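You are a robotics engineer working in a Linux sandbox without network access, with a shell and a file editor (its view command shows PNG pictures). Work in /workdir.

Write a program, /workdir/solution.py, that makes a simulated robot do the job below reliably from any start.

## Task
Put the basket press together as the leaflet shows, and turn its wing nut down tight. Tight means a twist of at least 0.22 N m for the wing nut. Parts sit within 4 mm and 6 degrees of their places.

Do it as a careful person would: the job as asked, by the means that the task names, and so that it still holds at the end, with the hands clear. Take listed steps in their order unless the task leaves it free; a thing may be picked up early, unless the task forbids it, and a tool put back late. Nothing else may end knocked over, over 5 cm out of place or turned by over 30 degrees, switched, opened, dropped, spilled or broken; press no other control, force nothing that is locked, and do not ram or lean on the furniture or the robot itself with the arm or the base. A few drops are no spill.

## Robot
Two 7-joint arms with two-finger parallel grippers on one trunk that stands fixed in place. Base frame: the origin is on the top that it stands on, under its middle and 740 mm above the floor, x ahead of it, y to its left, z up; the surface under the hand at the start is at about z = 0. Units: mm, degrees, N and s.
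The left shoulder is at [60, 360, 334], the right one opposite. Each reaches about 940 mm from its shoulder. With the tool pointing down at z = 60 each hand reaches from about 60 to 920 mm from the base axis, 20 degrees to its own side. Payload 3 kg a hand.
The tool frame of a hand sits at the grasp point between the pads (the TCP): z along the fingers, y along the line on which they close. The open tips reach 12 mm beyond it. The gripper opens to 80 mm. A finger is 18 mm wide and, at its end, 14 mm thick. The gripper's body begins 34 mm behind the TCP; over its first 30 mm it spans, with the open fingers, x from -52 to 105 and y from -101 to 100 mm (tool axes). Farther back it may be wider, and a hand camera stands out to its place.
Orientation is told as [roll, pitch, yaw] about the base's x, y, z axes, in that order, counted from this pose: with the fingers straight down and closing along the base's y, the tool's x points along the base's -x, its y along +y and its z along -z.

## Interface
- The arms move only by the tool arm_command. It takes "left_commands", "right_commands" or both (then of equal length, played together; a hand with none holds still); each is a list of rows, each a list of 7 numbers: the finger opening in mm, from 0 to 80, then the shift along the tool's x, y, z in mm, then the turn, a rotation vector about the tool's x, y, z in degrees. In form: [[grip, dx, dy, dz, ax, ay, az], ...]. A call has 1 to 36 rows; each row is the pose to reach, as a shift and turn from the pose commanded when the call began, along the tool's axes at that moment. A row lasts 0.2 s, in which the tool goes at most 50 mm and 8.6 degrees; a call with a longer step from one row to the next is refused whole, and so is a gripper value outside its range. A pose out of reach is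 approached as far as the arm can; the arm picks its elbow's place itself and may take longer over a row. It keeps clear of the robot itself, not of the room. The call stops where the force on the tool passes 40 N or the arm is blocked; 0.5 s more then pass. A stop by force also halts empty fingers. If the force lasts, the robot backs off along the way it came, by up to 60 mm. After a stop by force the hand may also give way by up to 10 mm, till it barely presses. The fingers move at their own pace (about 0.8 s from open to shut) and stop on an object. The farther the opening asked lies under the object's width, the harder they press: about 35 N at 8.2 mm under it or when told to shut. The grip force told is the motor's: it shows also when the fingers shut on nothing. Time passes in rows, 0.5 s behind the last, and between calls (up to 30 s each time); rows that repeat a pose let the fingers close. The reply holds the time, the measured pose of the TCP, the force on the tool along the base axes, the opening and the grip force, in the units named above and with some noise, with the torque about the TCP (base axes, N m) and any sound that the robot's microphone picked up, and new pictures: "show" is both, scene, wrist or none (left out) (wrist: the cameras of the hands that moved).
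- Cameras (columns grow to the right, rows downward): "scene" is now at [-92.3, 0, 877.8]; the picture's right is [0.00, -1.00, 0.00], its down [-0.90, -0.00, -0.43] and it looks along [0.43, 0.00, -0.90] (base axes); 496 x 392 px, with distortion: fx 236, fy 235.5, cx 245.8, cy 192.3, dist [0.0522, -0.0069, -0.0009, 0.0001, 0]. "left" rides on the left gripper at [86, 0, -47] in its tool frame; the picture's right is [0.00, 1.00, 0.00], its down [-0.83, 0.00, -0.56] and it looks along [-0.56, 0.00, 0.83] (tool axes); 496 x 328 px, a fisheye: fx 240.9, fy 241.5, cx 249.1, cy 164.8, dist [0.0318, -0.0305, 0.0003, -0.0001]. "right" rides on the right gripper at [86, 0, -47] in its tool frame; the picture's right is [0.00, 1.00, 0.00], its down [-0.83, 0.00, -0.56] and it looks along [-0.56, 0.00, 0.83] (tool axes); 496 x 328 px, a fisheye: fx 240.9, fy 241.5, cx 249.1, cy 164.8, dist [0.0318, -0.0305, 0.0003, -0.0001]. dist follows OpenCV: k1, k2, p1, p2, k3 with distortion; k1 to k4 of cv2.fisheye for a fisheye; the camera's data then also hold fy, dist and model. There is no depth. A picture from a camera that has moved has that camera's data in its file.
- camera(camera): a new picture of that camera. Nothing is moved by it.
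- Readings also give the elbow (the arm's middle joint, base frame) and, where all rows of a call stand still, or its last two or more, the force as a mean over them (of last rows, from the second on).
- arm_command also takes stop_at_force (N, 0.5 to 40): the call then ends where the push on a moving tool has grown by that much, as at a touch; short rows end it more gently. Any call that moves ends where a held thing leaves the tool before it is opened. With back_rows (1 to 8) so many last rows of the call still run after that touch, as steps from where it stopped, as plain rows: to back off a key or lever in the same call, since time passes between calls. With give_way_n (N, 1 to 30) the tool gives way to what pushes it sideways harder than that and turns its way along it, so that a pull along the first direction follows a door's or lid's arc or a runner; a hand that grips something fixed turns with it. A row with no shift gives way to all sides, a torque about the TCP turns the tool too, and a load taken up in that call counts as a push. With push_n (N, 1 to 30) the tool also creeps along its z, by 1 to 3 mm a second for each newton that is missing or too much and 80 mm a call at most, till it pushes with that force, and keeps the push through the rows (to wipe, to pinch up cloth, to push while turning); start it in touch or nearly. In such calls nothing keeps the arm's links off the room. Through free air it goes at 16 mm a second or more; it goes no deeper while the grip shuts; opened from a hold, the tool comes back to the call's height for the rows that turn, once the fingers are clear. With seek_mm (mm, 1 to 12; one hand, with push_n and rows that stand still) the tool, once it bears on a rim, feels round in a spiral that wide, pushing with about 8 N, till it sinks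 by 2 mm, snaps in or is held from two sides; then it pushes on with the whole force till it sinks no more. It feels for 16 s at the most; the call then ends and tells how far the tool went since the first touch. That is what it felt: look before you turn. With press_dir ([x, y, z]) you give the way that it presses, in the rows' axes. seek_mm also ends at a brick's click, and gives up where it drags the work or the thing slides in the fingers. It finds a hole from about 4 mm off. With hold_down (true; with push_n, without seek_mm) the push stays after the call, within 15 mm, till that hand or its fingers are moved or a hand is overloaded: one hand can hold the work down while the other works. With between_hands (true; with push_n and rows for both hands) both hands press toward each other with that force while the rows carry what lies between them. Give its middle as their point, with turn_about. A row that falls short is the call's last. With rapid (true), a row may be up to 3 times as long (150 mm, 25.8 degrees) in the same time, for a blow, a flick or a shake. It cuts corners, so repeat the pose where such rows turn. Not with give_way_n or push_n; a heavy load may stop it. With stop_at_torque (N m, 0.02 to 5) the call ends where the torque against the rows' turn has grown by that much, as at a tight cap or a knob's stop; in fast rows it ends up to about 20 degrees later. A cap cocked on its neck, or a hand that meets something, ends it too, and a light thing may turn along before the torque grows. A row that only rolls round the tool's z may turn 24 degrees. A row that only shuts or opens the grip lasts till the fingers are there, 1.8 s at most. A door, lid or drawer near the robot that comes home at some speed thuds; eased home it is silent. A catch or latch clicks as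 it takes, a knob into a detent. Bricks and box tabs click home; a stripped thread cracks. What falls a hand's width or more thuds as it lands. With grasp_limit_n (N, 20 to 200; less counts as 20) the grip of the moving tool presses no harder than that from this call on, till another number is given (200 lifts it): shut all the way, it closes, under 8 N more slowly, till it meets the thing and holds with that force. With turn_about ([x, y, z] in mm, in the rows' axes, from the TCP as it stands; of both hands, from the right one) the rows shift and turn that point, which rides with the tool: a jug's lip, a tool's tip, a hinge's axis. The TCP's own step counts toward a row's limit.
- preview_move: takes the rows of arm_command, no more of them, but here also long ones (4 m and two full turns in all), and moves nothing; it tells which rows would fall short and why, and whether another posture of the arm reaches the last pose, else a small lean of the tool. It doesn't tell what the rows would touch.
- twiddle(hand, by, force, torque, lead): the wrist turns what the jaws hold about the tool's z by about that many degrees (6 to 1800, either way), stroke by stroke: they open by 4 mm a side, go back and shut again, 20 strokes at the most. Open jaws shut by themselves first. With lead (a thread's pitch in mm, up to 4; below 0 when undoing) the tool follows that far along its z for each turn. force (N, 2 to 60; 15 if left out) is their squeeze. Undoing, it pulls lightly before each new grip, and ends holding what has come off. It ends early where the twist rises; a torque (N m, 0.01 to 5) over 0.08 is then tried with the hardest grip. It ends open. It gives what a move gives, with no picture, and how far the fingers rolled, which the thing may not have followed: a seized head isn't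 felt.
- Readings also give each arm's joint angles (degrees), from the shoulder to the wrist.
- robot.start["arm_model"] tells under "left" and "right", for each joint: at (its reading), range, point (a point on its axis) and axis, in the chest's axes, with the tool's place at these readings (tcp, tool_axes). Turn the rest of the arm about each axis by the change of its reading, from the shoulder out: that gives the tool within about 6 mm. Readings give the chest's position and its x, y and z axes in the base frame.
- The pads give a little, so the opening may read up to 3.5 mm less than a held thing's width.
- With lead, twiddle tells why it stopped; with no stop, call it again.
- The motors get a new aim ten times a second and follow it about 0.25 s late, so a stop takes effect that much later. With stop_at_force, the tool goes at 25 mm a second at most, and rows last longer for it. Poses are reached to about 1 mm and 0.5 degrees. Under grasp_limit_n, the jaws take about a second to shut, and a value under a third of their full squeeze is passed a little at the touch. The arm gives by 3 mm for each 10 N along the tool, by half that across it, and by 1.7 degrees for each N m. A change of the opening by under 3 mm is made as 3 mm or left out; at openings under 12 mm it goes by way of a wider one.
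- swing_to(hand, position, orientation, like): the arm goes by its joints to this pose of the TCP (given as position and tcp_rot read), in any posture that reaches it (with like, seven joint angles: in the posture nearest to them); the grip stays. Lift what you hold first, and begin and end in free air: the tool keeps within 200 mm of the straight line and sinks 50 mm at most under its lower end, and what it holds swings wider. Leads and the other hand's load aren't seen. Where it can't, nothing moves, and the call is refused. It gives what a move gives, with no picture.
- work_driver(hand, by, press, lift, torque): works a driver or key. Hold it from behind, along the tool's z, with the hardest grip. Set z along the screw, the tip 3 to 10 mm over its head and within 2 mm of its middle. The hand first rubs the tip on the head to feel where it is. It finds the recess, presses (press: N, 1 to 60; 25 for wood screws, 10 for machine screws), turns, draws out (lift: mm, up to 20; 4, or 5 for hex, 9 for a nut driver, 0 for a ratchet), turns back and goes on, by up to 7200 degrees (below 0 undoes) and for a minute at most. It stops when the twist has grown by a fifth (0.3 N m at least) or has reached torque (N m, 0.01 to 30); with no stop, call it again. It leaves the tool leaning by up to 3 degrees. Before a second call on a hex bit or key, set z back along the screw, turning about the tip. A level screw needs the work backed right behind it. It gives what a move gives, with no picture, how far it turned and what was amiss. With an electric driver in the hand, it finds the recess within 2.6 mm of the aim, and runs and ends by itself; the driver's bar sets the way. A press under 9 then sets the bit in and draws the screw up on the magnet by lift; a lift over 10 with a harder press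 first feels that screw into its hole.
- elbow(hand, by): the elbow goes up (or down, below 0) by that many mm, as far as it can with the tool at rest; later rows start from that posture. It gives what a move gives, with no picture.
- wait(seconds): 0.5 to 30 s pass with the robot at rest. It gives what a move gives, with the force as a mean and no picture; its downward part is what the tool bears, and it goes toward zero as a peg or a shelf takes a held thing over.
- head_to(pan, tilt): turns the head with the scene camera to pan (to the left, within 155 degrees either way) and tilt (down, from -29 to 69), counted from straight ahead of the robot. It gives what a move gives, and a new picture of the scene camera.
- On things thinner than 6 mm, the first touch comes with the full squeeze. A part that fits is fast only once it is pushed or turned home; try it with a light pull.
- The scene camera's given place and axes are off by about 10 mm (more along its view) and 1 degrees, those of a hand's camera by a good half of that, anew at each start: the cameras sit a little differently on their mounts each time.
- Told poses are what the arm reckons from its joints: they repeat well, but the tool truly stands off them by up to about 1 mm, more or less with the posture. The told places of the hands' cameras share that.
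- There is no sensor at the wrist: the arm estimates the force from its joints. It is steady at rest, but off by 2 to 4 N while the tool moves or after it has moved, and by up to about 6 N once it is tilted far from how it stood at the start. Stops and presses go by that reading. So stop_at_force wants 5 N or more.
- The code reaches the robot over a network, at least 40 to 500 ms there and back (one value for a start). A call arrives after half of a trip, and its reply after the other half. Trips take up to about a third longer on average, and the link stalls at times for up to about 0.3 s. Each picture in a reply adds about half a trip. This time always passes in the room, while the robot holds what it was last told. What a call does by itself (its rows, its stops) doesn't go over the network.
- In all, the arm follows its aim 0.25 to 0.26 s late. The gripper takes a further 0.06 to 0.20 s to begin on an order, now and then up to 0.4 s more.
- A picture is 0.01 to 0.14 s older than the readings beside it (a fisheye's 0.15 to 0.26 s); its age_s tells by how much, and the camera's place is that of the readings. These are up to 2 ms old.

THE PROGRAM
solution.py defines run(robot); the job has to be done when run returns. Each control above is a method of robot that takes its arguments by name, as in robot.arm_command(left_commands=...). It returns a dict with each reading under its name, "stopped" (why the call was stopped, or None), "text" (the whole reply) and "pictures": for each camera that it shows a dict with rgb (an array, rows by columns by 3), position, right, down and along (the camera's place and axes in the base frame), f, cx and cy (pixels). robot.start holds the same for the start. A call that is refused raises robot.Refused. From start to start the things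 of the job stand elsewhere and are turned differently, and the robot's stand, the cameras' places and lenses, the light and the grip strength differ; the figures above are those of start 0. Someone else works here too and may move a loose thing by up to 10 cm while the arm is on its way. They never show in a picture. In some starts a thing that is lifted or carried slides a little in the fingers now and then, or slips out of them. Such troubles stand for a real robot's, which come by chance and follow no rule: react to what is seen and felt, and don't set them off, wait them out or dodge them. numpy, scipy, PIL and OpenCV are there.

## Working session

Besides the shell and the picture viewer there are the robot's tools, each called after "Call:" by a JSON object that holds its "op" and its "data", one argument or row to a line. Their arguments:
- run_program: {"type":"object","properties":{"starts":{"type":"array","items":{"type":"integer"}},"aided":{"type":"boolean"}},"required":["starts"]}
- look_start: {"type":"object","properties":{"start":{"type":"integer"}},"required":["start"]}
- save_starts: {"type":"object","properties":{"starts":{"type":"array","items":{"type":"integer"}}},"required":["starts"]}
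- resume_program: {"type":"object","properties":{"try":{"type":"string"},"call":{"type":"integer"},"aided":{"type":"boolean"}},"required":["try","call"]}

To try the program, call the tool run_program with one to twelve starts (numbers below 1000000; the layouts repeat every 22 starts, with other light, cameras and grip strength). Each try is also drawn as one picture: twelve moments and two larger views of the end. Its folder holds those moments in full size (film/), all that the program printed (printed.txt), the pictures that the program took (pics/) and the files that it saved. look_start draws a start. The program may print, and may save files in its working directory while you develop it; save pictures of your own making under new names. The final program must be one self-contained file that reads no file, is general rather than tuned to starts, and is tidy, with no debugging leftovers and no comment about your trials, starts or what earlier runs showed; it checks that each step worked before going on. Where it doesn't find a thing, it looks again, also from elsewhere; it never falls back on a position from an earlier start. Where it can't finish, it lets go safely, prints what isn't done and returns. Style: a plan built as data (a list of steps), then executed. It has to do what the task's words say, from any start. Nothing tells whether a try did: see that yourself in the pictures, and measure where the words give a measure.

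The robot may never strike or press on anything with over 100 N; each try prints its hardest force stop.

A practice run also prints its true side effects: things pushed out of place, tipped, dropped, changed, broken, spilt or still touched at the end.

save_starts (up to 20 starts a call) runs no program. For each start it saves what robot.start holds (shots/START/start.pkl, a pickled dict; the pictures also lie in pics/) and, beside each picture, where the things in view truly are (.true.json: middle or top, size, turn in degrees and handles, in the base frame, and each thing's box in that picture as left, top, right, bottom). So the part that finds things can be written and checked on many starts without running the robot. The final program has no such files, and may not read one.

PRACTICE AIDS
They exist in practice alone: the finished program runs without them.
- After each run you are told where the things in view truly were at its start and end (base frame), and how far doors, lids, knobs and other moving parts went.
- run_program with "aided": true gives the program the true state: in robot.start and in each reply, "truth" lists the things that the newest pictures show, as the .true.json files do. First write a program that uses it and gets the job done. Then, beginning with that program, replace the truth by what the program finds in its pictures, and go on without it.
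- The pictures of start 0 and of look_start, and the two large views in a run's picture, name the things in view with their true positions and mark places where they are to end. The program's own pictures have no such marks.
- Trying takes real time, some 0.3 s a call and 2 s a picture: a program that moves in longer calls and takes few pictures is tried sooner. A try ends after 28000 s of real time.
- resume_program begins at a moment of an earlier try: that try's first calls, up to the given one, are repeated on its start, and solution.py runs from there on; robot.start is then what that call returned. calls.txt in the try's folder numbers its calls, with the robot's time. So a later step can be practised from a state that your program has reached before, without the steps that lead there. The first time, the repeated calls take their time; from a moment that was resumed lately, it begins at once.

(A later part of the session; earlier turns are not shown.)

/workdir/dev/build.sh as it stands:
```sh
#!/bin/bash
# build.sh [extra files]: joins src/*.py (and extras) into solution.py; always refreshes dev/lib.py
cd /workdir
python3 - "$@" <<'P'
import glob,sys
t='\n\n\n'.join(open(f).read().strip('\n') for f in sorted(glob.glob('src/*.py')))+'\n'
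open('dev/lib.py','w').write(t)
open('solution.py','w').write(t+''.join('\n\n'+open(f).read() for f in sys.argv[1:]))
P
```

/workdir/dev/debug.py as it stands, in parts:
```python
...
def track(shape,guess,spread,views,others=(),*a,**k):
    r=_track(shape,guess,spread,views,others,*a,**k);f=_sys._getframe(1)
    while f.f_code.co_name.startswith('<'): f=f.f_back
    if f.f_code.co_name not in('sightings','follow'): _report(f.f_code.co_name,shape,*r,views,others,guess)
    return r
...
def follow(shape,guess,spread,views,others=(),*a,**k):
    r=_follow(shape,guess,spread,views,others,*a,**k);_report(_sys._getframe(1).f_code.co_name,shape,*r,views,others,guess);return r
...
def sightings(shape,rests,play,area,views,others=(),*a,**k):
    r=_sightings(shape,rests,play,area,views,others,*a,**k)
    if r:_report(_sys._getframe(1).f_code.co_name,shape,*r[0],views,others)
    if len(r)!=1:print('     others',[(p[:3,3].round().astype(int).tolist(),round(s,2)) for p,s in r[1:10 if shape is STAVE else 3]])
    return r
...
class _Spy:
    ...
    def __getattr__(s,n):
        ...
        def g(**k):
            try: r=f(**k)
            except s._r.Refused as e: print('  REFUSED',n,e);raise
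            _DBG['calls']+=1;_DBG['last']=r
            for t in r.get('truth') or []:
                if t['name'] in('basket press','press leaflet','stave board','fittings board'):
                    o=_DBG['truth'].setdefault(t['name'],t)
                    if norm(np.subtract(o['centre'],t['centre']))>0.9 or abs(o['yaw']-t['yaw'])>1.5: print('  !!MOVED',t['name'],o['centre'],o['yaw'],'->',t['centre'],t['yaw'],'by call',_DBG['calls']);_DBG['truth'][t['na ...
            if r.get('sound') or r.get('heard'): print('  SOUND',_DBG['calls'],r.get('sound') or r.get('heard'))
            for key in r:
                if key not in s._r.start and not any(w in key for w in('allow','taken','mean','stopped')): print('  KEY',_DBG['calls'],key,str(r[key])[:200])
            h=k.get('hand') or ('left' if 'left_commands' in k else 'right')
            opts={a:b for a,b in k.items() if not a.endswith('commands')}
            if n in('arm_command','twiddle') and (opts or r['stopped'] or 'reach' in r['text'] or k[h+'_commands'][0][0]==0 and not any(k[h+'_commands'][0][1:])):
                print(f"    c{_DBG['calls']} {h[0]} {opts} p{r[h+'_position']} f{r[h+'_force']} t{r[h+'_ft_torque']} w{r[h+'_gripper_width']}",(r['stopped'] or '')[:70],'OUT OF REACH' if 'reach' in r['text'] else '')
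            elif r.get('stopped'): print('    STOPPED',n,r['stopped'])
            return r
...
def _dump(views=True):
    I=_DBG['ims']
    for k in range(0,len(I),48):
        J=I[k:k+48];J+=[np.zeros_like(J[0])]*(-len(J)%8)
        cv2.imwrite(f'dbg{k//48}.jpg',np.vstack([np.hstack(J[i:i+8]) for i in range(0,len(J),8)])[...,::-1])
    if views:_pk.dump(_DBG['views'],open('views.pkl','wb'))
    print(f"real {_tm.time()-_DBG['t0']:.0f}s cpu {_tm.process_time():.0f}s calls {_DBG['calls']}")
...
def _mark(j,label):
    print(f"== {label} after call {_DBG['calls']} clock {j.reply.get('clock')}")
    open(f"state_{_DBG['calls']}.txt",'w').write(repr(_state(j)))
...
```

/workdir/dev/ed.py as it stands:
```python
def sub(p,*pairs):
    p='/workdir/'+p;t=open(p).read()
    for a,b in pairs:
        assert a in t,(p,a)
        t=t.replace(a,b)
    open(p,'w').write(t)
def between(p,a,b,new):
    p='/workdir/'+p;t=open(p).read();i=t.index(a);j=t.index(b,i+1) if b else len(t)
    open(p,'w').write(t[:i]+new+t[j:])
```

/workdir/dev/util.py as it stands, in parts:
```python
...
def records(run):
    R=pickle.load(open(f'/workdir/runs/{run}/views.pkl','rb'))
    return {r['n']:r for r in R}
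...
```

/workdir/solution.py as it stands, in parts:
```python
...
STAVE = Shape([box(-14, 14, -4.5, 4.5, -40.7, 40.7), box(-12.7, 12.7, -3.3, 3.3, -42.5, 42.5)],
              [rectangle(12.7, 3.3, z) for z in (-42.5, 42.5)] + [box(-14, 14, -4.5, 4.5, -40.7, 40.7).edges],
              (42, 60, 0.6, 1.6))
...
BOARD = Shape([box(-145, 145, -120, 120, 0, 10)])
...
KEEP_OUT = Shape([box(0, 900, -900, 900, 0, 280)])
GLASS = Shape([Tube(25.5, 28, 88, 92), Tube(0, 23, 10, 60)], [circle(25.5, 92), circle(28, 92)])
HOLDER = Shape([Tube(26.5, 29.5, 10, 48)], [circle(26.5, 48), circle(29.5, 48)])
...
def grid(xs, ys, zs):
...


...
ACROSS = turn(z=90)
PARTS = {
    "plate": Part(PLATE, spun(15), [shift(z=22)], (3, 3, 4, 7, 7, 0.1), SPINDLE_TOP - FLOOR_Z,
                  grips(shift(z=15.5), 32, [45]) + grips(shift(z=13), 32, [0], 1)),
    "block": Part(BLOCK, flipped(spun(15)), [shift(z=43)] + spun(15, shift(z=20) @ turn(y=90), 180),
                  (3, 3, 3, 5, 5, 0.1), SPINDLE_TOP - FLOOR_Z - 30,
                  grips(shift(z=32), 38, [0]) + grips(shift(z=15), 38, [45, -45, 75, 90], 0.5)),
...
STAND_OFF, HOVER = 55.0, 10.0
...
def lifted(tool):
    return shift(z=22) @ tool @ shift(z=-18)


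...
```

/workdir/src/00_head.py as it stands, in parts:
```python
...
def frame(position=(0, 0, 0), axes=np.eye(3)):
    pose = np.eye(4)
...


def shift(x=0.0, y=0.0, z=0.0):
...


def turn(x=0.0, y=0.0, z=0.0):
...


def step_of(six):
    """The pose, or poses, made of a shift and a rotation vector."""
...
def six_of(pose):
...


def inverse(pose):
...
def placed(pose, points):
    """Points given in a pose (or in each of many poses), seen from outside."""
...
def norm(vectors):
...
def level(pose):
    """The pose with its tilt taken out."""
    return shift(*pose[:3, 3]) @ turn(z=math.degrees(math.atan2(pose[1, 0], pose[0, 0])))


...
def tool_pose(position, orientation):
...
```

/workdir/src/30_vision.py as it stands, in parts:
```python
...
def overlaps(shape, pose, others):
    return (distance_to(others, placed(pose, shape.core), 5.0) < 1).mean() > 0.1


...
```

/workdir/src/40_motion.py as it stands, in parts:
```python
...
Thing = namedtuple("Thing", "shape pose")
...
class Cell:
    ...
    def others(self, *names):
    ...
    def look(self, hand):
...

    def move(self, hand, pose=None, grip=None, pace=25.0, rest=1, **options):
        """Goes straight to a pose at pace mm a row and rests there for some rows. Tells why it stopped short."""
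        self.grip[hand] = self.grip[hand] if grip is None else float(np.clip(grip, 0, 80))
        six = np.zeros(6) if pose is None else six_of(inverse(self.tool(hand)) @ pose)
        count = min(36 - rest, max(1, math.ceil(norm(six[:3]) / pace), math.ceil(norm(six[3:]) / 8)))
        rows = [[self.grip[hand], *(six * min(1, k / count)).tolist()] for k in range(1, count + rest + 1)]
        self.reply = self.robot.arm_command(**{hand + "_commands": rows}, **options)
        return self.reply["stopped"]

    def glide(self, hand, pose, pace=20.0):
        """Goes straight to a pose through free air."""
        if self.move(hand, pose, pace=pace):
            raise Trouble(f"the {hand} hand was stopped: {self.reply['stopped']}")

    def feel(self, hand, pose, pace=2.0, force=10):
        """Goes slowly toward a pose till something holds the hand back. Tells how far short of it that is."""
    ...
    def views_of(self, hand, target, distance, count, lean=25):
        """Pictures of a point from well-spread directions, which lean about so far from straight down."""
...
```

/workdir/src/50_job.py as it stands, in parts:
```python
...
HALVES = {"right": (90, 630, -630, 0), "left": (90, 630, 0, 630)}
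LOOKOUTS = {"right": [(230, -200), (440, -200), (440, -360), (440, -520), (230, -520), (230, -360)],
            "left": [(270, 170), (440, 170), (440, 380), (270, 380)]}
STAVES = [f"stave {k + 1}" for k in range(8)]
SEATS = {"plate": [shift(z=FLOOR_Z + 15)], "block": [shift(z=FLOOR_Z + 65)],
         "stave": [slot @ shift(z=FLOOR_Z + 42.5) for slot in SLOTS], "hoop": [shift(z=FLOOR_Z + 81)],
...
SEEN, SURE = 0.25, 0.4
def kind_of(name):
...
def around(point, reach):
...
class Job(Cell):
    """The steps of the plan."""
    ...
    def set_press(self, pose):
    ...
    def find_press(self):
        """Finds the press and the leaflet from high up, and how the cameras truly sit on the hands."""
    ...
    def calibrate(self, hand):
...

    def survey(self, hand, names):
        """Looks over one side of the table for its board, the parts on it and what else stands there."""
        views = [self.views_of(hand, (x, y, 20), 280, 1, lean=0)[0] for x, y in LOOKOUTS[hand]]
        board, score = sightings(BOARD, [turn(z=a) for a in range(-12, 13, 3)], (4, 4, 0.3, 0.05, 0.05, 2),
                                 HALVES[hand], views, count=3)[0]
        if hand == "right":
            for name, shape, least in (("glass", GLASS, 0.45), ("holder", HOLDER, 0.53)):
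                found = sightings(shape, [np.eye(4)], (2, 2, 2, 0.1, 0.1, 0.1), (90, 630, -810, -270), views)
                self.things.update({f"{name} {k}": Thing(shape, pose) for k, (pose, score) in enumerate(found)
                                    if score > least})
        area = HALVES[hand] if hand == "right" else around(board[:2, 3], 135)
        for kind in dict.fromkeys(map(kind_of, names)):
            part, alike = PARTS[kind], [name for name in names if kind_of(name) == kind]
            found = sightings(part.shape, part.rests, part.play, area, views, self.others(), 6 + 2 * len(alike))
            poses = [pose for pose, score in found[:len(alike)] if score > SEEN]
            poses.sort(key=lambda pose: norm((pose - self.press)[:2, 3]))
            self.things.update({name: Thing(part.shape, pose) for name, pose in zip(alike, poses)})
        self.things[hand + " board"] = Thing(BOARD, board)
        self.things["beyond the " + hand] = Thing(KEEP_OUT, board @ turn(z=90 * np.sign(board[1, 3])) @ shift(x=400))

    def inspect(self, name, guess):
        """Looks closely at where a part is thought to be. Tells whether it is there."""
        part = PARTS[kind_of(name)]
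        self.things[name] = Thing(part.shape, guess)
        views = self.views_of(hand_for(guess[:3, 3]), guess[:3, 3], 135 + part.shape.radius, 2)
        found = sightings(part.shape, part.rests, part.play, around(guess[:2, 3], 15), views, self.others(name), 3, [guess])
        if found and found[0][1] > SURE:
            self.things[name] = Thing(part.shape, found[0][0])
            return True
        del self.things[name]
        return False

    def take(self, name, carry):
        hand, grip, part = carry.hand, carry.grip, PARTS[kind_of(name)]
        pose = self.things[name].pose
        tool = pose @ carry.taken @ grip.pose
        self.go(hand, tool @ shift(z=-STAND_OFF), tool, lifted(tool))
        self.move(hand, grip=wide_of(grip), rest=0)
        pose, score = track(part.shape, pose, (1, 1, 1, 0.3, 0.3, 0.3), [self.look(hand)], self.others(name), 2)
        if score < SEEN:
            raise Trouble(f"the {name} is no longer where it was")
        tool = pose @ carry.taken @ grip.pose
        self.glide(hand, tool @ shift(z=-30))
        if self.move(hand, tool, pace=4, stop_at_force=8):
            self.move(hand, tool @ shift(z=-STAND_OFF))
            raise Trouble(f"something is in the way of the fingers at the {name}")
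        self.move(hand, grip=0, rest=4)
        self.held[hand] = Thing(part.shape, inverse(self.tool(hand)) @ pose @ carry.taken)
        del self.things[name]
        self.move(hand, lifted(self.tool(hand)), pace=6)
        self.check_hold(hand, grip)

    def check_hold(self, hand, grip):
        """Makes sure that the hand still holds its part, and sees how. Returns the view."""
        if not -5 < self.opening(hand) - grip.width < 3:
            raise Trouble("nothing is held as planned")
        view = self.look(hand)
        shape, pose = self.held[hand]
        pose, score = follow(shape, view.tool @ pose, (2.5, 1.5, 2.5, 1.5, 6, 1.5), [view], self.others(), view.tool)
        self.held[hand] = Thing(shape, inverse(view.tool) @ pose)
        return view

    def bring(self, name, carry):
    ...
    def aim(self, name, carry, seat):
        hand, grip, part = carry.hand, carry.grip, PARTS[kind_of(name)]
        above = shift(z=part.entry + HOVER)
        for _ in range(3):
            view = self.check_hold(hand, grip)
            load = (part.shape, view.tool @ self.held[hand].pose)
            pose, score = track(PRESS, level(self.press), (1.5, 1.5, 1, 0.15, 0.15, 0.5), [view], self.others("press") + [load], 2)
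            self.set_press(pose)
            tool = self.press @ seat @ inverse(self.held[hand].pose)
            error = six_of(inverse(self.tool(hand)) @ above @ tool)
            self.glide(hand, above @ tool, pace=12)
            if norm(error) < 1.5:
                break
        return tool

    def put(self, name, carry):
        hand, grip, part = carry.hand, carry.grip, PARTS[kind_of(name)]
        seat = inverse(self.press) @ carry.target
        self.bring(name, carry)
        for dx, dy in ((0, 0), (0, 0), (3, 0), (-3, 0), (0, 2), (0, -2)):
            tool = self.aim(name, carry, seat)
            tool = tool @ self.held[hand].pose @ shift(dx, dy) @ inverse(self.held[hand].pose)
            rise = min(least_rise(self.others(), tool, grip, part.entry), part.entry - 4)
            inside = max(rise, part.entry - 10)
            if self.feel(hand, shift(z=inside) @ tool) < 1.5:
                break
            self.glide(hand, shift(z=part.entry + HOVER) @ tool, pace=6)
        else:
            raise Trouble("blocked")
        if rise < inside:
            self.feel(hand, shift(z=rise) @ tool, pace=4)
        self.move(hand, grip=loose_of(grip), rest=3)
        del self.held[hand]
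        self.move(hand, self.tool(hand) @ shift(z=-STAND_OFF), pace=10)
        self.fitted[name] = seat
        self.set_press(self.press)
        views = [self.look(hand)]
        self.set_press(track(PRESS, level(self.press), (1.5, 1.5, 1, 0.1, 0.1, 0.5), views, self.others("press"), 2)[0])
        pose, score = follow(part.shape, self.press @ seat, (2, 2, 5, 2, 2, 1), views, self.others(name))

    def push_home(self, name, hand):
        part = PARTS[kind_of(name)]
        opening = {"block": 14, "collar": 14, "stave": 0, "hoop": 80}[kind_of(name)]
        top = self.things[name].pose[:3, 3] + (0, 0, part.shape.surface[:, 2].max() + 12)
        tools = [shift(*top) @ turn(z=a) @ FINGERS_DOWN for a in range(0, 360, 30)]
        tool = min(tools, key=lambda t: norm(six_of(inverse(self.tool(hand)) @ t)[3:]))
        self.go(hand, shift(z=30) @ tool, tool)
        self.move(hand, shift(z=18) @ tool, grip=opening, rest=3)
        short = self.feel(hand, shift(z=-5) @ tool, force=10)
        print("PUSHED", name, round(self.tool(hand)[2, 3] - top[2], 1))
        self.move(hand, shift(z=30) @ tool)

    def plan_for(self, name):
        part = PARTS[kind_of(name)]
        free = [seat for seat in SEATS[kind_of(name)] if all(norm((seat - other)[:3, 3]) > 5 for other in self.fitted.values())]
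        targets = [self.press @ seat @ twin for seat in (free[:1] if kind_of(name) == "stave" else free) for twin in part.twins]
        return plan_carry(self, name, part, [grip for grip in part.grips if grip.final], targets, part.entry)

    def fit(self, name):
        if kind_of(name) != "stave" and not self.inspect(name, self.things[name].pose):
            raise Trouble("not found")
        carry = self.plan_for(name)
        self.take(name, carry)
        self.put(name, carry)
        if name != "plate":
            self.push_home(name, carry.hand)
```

View /workdir/runs/011_start8/dbg1.jpg

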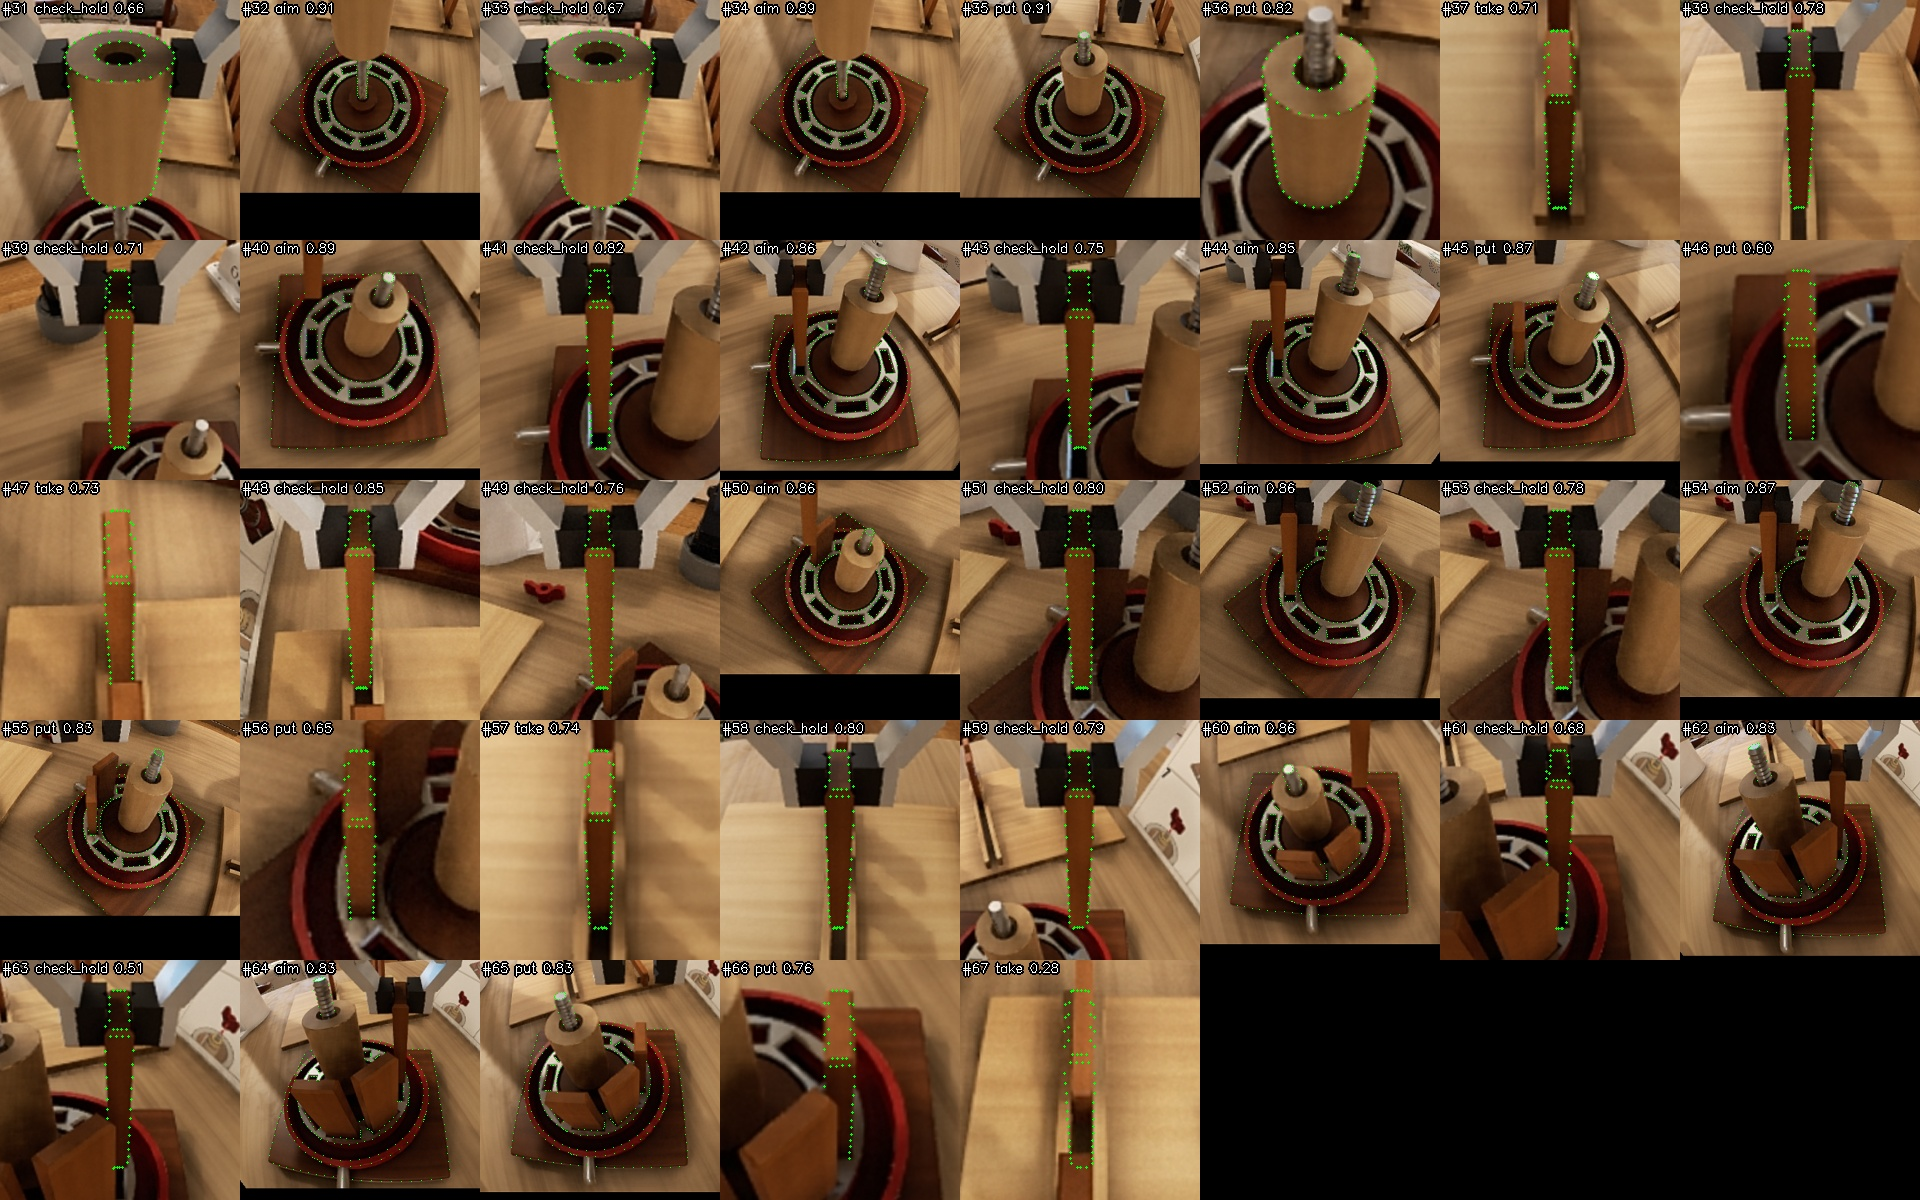

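```bash
cd /workdir && cat > /tmp/t4.py <<'E'
import sys; sys.path.insert(0,'/workdir/dev')
from util import *
for run in ['011_start8','011_start5']:
  last=None
  for n,r in records(run).items():
    t=r['views'][-1][4]
    s=[(list(map(int,x['centre'])),x['tilt']) for x in t if x['name']=='oak stave' and x['tilt']>3]
    if s and s!=last: print(run,n,r['tag'],s);last=s
E
python3 /tmp/t4.py; sed -n '/== stave 1/,/== stave 3/p' runs/011_start8/printed.txt | cut -c1-170; sed -n '/== stave 1/,/== stave 2/p' runs/011_start5/printed.txt | cut -c1-170|head -8
```

```text
011_start8 43 check_hold [([291, -41, 101], 7)]
011_start8 48 check_hold [([443, 365, 57], 8), ([441, 307, 65], 8), ([439, 250, 73], 8), ([323, 369, 57], 8), ([321, 312, 65], 8), ([319, 254, 73], 8)]
011_start8 49 check_hold [([437, 191, 24], 90)]
011_start8 63 check_hold [([437, 191, 24], 90), ([358, -14, 101], 7)]
011_start8 65 put [([437, 191, 24], 90)]
011_start5 44 check_hold [([438, 246, 54], 22), ([320, 208, 24], 90)]
011_start5 45 check_hold [([440, 209, 24], 90), ([320, 208, 24], 90)]
== stave 1 after call 147 clock 273.3
  plan stave 1 (2.8, 'right', 'grip', 0, 'to', [295.0, -42.0, 72.0]) 0.2s
  #37 take STAVE 0.71 at [319.4 187.6  52.5] tilt 0.4 d [ 0.2 -1.8  0.4  0.1 -0.   0. ] err [ 0.4 -0.4 -0.5] true tilt 0
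    c154 r {'stop_at_force': 8} p[319.7, 187.7, 94.0] f[0.1, 0.5, 2.4] t[0.07, 0.14, 0.21] w25.4  
    c155 r {} p[319.7, 187.7, 93.9] f[0.5, -0.1, 2.2] t[0.12, 0.13, 0.23] w8.1  
  #38 check_hold STAVE 0.78 at [320.6 188.9  91.8] tilt 0.5 d [ 0.2  0.1 -0.5  0.4 -0.5 -0. ] err [ 1.6 -0.1 -0.2] true tilt 1
  #39 check_hold STAVE 0.71 at [295.8 -40.4 194.7] tilt 0.8 d [-0.1 -0.3 -2.8 -0.   0.1 -0.3] err [ 1.8  1.6 -0.3] true tilt 0
  #40 aim PRESS 0.89 at [311.    1.   -0.9] tilt 0.2 d [ 1.1  0.7 -0.2  0.2 -0.1  0.1] 
  #41 check_hold STAVE 0.82 at [297.6 -41.9  95. ] tilt 6.7 d [-4.1 -0.1 -2.3 -0.4  7.2  0.2] err [ 5.6  0.1 -3. ] true tilt 0
  #42 aim PRESS 0.86 at [311.7   1.6  -0.9] tilt 0.4 d [-0.4 -0.8 -0.   0.3 -0.1 -0.1] 
  #43 check_hold STAVE 0.75 at [291.3 -39.2  99.7] tilt 6.9 d [ 4.4  0.3  2.3  0.3 -6.9  0.4] err [ 0.3  1.8 -1.3] true tilt 7
  #44 aim PRESS 0.85 at [311.5   1.8  -1. ] tilt 0.3 d [ 0.3 -0.1 -0.1  0.3 -0.1  0. ] 
    c168 r {'stop_at_force': 10} p[295.0, -41.8, 123.3] f[0.5, 1.0, 1.1] t[-0.14, 0.12, 0.25] w8.1  
  #45 put PRESS 0.87 at [311.5   1.4  -1. ] tilt 0.1 d [-0.2  0.3 -0.   0.1 -0.  -0.1] 
  #46 put STAVE 0.60 at [294.4 -42.   71.4] tilt 0.3 d [-0.1 -0.2 -0.2  0.2 -0.1  0. ] err [ 0.4  1.  -1.6] true tilt 0
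    c177 r {'stop_at_force': 10} p[295.2, -40.1, 127.6] f[-1.2, 0.8, 0.1] t[-0.09, -0.07, 0.11] w0.0 stopped in row 13 (right hand): the force on the tool changed by as m
    c178 r {'stop_at_force': 10} p[295.1, -40.5, 127.5] f[0.3, 1.2, 0.6] t[-0.02, 0.12, 0.15] w0.0 stopped in row 4 (right hand): the force on the tool changed by as muc 
PUSHED stave 1 1.4
== stave 2 after call 179 clock 319.7
  plan stave 2 (2.7, 'left', 'grip', 0, 'to', [330.0, -42.0, 72.0]) 0.2s
  #47 take STAVE 0.73 at [437.7 186.1  51.6] tilt 0.3 d [ 0.3 -0.9 -0.4  0.1 -0.  -0. ] err [-1.3 -0.9 -1.4] true tilt 0
    c187 l {'stop_at_force': 8} p[438.0, 186.6, 93.4] f[-0.9, 0.1, 0.8] t[-0.09, -0.15, 0.16] w24.5  
  !!MOVED stave board [350.0, 275.0, 12.0] -91.0 -> [349.0, 276.0, 12.0] -91.0 by call 188
    c188 l {} p[437.0, 186.8, 93.4] f[0.2, 0.3, 0.6] t[-0.13, -0.15, 0.39] w8.3  
  !!MOVED stave board [349.0, 276.0, 12.0] -91.0 -> [350.0, 276.0, 29.0] -92.0 by call 189
  #48 check_hold STAVE 0.85 at [437.4 186.5  90.9] tilt 0.4 d [-1.  -0.7 -0.6 -0.3  0.6  0.1] err [ 0.4 -0.5 -1.1] true tilt 0
  !!MOVED stave board [350.0, 276.0, 29.0] -92.0 -> [350.0, 273.0, 12.0] -92.0 by call 192
  #49 check_hold STAVE 0.76 at [329.3 -42.9 196.9] tilt 0.4 d [-0.1 -0.1  0.  -0.1 -0.   0. ] err [-0.7 -0.9 -1.1] true tilt 0
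  #50 aim PRESS 0.86 at [311.7   0.6  -0.4] tilt 0.1 d [-0.5  0.7  0.6 -0.  -0.1 -0.4] 
  #51 check_hold STAVE 0.80 at [331.  -43.1  98.1] tilt 0.2 d [-0.1  0.   0.   0.   0.   0. ] err [-0.  -1.1 -1.9] true tilt 0
  #52 aim PRESS 0.86 at [311.5  -0.4  -0.8] tilt 0.2 d [-0.2  1.  -0.4 -0.2 -0.1  0. ] 
  #53 check_hold STAVE 0.78 at [329.8 -45.3  97. ] tilt 0.3 d [-0. -0.  0.  0. -0.  0.] err [-0.2 -1.3 -1. ] true tilt 1
  #54 aim PRESS 0.87 at [311.5  -0.6  -0.9] tilt 0.1 d [-0.1  0.2 -0.1 -0.1 -0.  -0.2] 
    c200 l {'stop_at_force': 10} p[329.9, -43.5, 123.7] f[0.2, 1.2, 0.8] t[-0.08, -0.11, 0.16] w8.1  
  #55 put PRESS 0.83 at [311.6  -0.3  -1.1] tilt 0.0 d [ 0.1 -0.3 -0.2 -0.  -0.   0.1] 
  #56 put STAVE 0.65 at [330.2 -43.9  71.5] tilt 0.3 d [-0.1  0.4  0.  -0.2 -0.1 -0. ] err [ 0.2 -0.9 -1.5] true tilt 0
    c209 l {'stop_at_force': 10} p[330.6, -43.3, 126.9] f[-0.1, 1.6, 1.1] t[-0.31, -0.12, 0.08] w0.0 stopped in row 12 (left hand): the force on the tool changed by as mu
    c210 l {'stop_at_force': 10} p[330.8, -44.1, 127.1] f[-1.7, 0.7, 0.0] t[-0.15, -0.3, 0.2] w0.0 stopped in row 5 (left hand): the force on the tool changed by as much 
PUSHED stave 2 1.2
== stave 3 after call 211 clock 367.8
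== stave 1 after call 139 clock 284.4
  plan stave 1 (2.7, 'right', 'grip', 0, 'to', [272.0, -18.0, 71.0]) 0.2s
  #35 take STAVE 0.81 at [320.1 198.1  51. ] tilt 0.5 d [-1.4  0.3 -0.4 -0.  -0.1 -0.1] err [ 0.1 -0.9 -2. ] true tilt 0
    c146 r {'stop_at_force': 8} p[319.7, 198.3, 92.9] f[1.3, 1.0, -0.8] t[0.01, 0.23, 0.17] w24.5  
    c147 r {} p[319.7, 198.2, 93.0] f[1.4, 1.1, -0.6] t[0.0, 0.23, 0.17] w8.5  
  #36 check_hold STAVE 0.72 at [320.  196.8  91.8] tilt 0.5 d [ 0.8  0.2  0.8  0.2 -0.4 -0. ] err [-0.  -1.2 -1.2] true tilt 0
  #37 check_hold STAVE 0.84 at [272.3 -19.5 197.5] tilt 0.2 d [ 0.1 -0.   0.1  0.   0.1 -0. ] err [ 0.3 -2.5 -0.5] true tilt 0
  #38 aim PRESS 0.89 at [314.    3.3  -0.8] tilt 0.1 d [-0.4  0.1  0.2 -0.1 -0.1  0. ] 
```

```bash
cd /workdir && cat > dev/x2.py <<'E'
def run(robot):
    h='left';r=robot.wait(seconds=0.5)
    T0=tool_pose(r[h+'_position'],r[h+'_tcp_rot'])
    def show(r):
        b=[(t['centre'],t['yaw'],t['tilt']) for t in r['truth'] if t['name']=='stave board']
        print(r[h+'_position'],r[h+'_force'],r[h+'_ft_torque'],b)
    show(r)
    k=0
    for call in range(5):
        rows=[]
        for i in range(6):
            k+=1
            P=shift(z=0.7*k)@T0@shift(y=1.2*(1,1,-1,-1)[k%4])
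            rows.append([0,*six_of(inverse(tool_pose(r[h+'_position'],r[h+'_tcp_rot']))@P).tolist()])
        r=robot.arm_command(left_commands=rows);show(r)
    robot.camera(camera='left')
E
dev/build.sh dev/x2.py
```

```text
(no output)
```

Call:
{"op": "resume_program", "data": {
  "try": "011_start8",
  "call": 188,
  "aided": true
}}

```text
start 8: the program ran to its end; ended at 346 s after 7 calls; force stops 0; side effects: press stave3 is still touched; picture: runs/012_start8/film.png
truly, at the start (base frame, mm): basket press middle [308.0, -10.0, 77.0], turned -22.0 degrees; oak stave middle [441.0, 361.0, 53.0], turned -91.0 degrees; oak stave middle [440.0, 303.0, 53.0], turned -91.0 degrees; oak stave middle [439.0, 245.0, 53.0], turned -91.0 degrees; oak stave middle [439.0, 187.0, 53.0], turned -91.0 degrees; oak stave middle [321.0, 362.0, 53.0], turned -91.0 degrees; oak stave middle [320.0, 304.0, 53.0], turned -91.0 degrees; oak stave middle [319.0, 246.0, 53.0], turned -91.0 degrees; oak stave middle [319.0, 188.0, 53.0], turned -91.0 degrees; pressing plate middle [240.0, -274.0, 25.0], turned 3.0 degrees; steel hoop middle [396.0, -237.0, 17.0], turned -19.0 degrees; pressing block middle [434.0, -357.0, 45.0], turned -166.0 degrees; brass collar middle [370.0, -365.0, 15.0], turned 72.0 degrees; wing nut middle [162.0, -203.0, 14.0], turned 97.0 degrees; press leaflet middle [614.0, -17.0, 133.0], turned -90.0 degrees; fittings board middle [351.0, -300.0, 5.0], turned -90.0 degrees
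truly, at the end (base frame, mm): basket press middle [308.0, -10.0, 77.0], turned -22.0 degrees; oak stave middle [444.0, 360.0, 53.0], turned -92.0 degrees; oak stave middle [442.0, 302.0, 53.0], turned -92.0 degrees; oak stave middle [440.0, 244.0, 53.0], turned -92.0 degrees; oak stave middle [437.0, 186.0, 74.0], turned -94.0 degrees; oak stave middle [323.0, 364.0, 53.0], turned -92.0 degrees; oak stave middle [322.0, 306.0, 53.0], turned -92.0 degrees; oak stave middle [320.0, 248.0, 53.0], turned -92.0 degrees; oak stave middle [294.0, -43.0, 73.0], turned -22.0 degrees; pressing plate middle [312.0, 0.0, 45.0], turned 11.0 degrees; steel hoop middle [396.0, -237.0, 17.0], turned -19.0 degrees; pressing block middle [312.0, 1.0, 95.0], turned -113.0 degrees; brass collar middle [370.0, -364.0, 15.0], turned 72.0 degrees; wing nut middle [162.0, -203.0, 14.0], turned 97.0 degrees; stave board middle [351.0, 276.0, 12.0], turned -92.0 degrees; press leaflet middle [614.0, -17.0, 133.0], turned -90.0 degrees
[437.3, 186.6, 93.5] [0.0, 0.5, 0.6] [-0.13, -0.19, 0.38] [([349.0, 276.0, 12.0], -91.0, 0)]
[435.9, 186.8, 96.6] [-1.7, 0.2, -3.4] [-0.22, -0.21, 0.29] [([349.0, 276.0, 12.0], -92.0, 0)]
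[438.5, 187.0, 101.6] [-1.6, 0.8, -3.3] [-0.24, 0.01, 0.1] [([351.0, 276.0, 12.0], -92.0, 0)]
[436.0, 186.5, 107.5] [0.7, 1.3, -0.3] [-0.14, 0.07, 0.21] [([351.0, 276.0, 12.0], -92.0, 0)]
[438.7, 186.7, 109.7] [0.1, -0.3, -1.0] [-0.14, -0.08, 0.06] [([351.0, 276.0, 12.0], -92.0, 0)]
[436.6, 186.5, 115.1] [-0.1, 1.0, -0.1] [-0.26, -0.08, -0.05] [([351.0, 276.0, 12.0], -92.0, 0)]
```

```bash
cd /workdir && cat > /tmp/e.py <<'E'
import sys; sys.path.insert(0,'/workdir/dev')
from ed import *
sub('src/30_vision.py',("placed(pose, shape.core), 5.0) < 1).mean() > 0.1","placed(pose, shape.core), 5.0) < -0.5).mean() > 0.1"))
sub('src/00_head.py',('''    """The pose with its tilt taken out."""
    return shift(*pose[:3, 3]) @''','''    """The pose on the table under this one, without its tilt."""
    return shift(*pose[:2, 3]) @'''))
between('src/40_motion.py','    def move(self','    def glide(self','''    def run_through(self, hand, poses, **options):
        """Takes the tool through some poses, one for each row. Tells why it stopped short, if it did."""
        rows = [[self.grip[hand], *six_of(inverse(self.tool(hand)) @ pose).tolist()] for pose in poses]
        self.reply = self.robot.arm_command(**{hand + "_commands": rows}, **options)
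        return self.reply["stopped"]

    def move(self, hand, pose=None, grip=None, pace=25.0, rest=1, **options):
        """Goes straight to a pose at pace mm a row and rests there for some rows."""
        self.grip[hand] = self.grip[hand] if grip is None else float(np.clip(grip, 0, 80))
        six = np.zeros(6) if pose is None else six_of(inverse(self.tool(hand)) @ pose)
        count = min(36 - rest, max(1, math.ceil(norm(six[:3]) / pace), math.ceil(norm(six[3:]) / 8)))
        shares = np.minimum(1, np.arange(1, count + rest + 1) / count)
        return self.run_through(hand, self.tool(hand) @ step_of(np.outer(shares, six)), **options)

''')
between('src/50_job.py','    def survey(self','    def inspect(self','''    def look_over(self, hand):
        """Views of one side of the table, and the pose of the board there."""
        views = [self.views_of(hand, (x, y, 20), 280, 1, lean=0)[0] for x, y in LOOKOUTS[hand]]
        board, score = sightings(BOARD, [turn(z=a) for a in range(-12, 13, 3)], (4, 4, 0.3, 0.05, 0.05, 2),
                                 HALVES[hand], views, count=3)[0]
        self.things["beyond the " + hand] = Thing(KEEP_OUT, board @ turn(z=90 * np.sign(board[1, 3])) @ shift(x=400))
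        return views, level(board)

    def find_staves(self):
        views, rack = self.look_over("left")
        rest = frame((0, 0, 52.5), rack[:3, :3]) @ ACROSS
        found = sightings(STAVE, [rest], (3, 3, 1, 0.5, 0.5, 0.5), around(rack[:2, 3], 135), views, count=20)
        poses = [pose for pose, score in found[:len(STAVES)] if score > SEEN]
        poses.sort(key=lambda pose: norm((pose - self.press)[:2, 3]))
        self.things.update({name: Thing(STAVE, pose) for name, pose in zip(STAVES, poses)}, rack=Thing(BOARD, rack))

    def find_fittings(self):
        views, board = self.look_over("right")
        for name, shape, least in (("glass", GLASS, 0.45), ("holder", HOLDER, 0.53)):
            found = sightings(shape, [np.eye(4)], (2, 2, 2, 0.1, 0.1, 0.1), (90, 630, -810, -270), views)
            self.things.update({f"{name} {k}": Thing(shape, pose) for k, (pose, score) in enumerate(found)
                                if score > least})
        for name in FITTINGS:
            part = PARTS[name]
            found = sightings(part.shape, part.rests, part.play, HALVES["right"], views, self.others(), 8)
            self.things.update({name: Thing(part.shape, pose) for pose, score in found[:1] if score > SEEN})
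        self.things["board"] = Thing(BOARD, board)

''')
sub('src/50_job.py',("SEATS = {",'FITTINGS = ["plate", "collar", "nut", "hoop", "block"]\nSEATS = {'),
("track(part.shape, pose, (1, 1, 1, 0.3, 0.3, 0.3), [self.look(hand)], self.others(name), 2)\n        if score < SEEN:","follow(part.shape, pose, (4, 4, 2, 1.5, 1.5, 3), [self.look(hand)], self.others(name),\n                             shift(*pose[:3, 3]))\n        if score < 0.35:"),
("""        self.move(hand, lifted(self.tool(hand)), pace=6)
        self.check_hold(hand, grip)
""","""        tool = self.tool(hand)
        if part.shape is STAVE:
            # A wiggle keeps the light rack from coming up with the stave.
            self.run_through(hand, [shift(z=0.55 * k) @ tool @ shift(y=1.0 - k // 2 % 2 * 2) for k in range(1, 35)])
        self.move(hand, lifted(tool), pace=6)
        self.check_hold(hand, grip, 3)
"""),
("def check_hold(self, hand, grip):","def check_hold(self, hand, grip, swing):"),("(2.5, 1.5, 2.5, 1.5, 6, 1.5)","(2.5, 1.5, 2.5, 1.5, swing, 1.5)"),
("""        for _ in range(3):
            view = self.check_hold(hand, grip)
""","""        for swing in (5, 0.5, 0.5):
            view = self.check_hold(hand, grip, swing)
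"""),
("""        if name != "plate":
            self.push_home(name, carry.hand)
""","        self.push_home(name, carry.hand)\n"))
between('src/50_job.py','        self.move(hand, self.tool(hand) @ shift(z=-STAND_OFF), pace=10)\n        self.fitted','    def plan_for(self','''        self.fitted[name] = seat
        self.set_press(self.press)

    def push_home(self, name, hand):
        """Pushes a part down with the fingertips, and feels by that whether it sits at the right height."""
        shape, pose = self.things[name]
        opening = {"plate": 18, "block": 18, "collar": 18, "stave": 0, "hoop": 80}[kind_of(name)]
        tool = frame((*pose[:2, 3], 0), self.tool(hand)[:3, :3])
        top = placed(self.fitted[name], shape.surface)[:, 2].max()
        tool[2, 3] = top - placed(tool, grid([-9, 9], [0], [12]))[:, 2].min()
        self.glide(hand, shift(z=tool[2, 3] + 12 - self.tool(hand)[2, 3]) @ self.tool(hand), pace=8)
        self.move(hand, shift(z=12) @ tool, grip=opening, rest=4)
        self.feel(hand, shift(z=-8) @ tool)
        excess = self.tool(hand)[2, 3] - tool[2, 3]
        print("PUSHED", name, round(excess, 1))
        self.glide(hand, shift(z=12) @ tool, pace=8)
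        self.glide(hand, shift(z=12) @ tool @ shift(z=-STAND_OFF))

''')
E
python3 /tmp/e.py && cat > dev/x1.py <<'E'
def run(robot):
    import traceback
    j=Job(_Spy(robot))
    try:
        j.find_press();j.calibrate('left');j.find_staves();j.calibrate('right');j.find_fittings()
        for n in ['plate','block']+STAVES+['hoop','collar']:
            _mark(j,n);j.fit(n)
        _mark(j,'nut');j.inspect('nut',j.things['nut'].pose);c=j.plan_for('nut');j.take('nut',c);j.bring('nut',c)
    except Exception as e: print('FAILED',repr(e),[f.name+':'+str(f.lineno) for f in traceback.extract_tb(e.__traceback__)])
    _mark(j,'end');_dump()
E
python3 - <<'E'
import sys; sys.path.insert(0,'/workdir/dev')
from ed import *
# full log goes to log.txt; only key lines are printed
sub('dev/debug.py',("_SH={","""_print=print;_LOG=open('log.txt','w')
def print(*a):
    t=' '.join(map(str,a));_LOG.write(t+'\\n');_LOG.flush()
    if not t.startswith((' ','==')) or '!!' in t: _print(t[:200])
_SH={"""),("or abs(o['yaw']-t['yaw'])>1.5: print('  !!MOVED'","or abs(o['yaw']-t['yaw'])>1.5: print('  !!MOVED' if norm(np.subtract(o['centre'],t['centre']))>3.5 else '  moved'"))
E
dev/build.sh dev/debug.py dev/x1.py && python3 -c "import ast;ast.parse(open('/workdir/solution.py').read())"
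```

```text
(no output)
```

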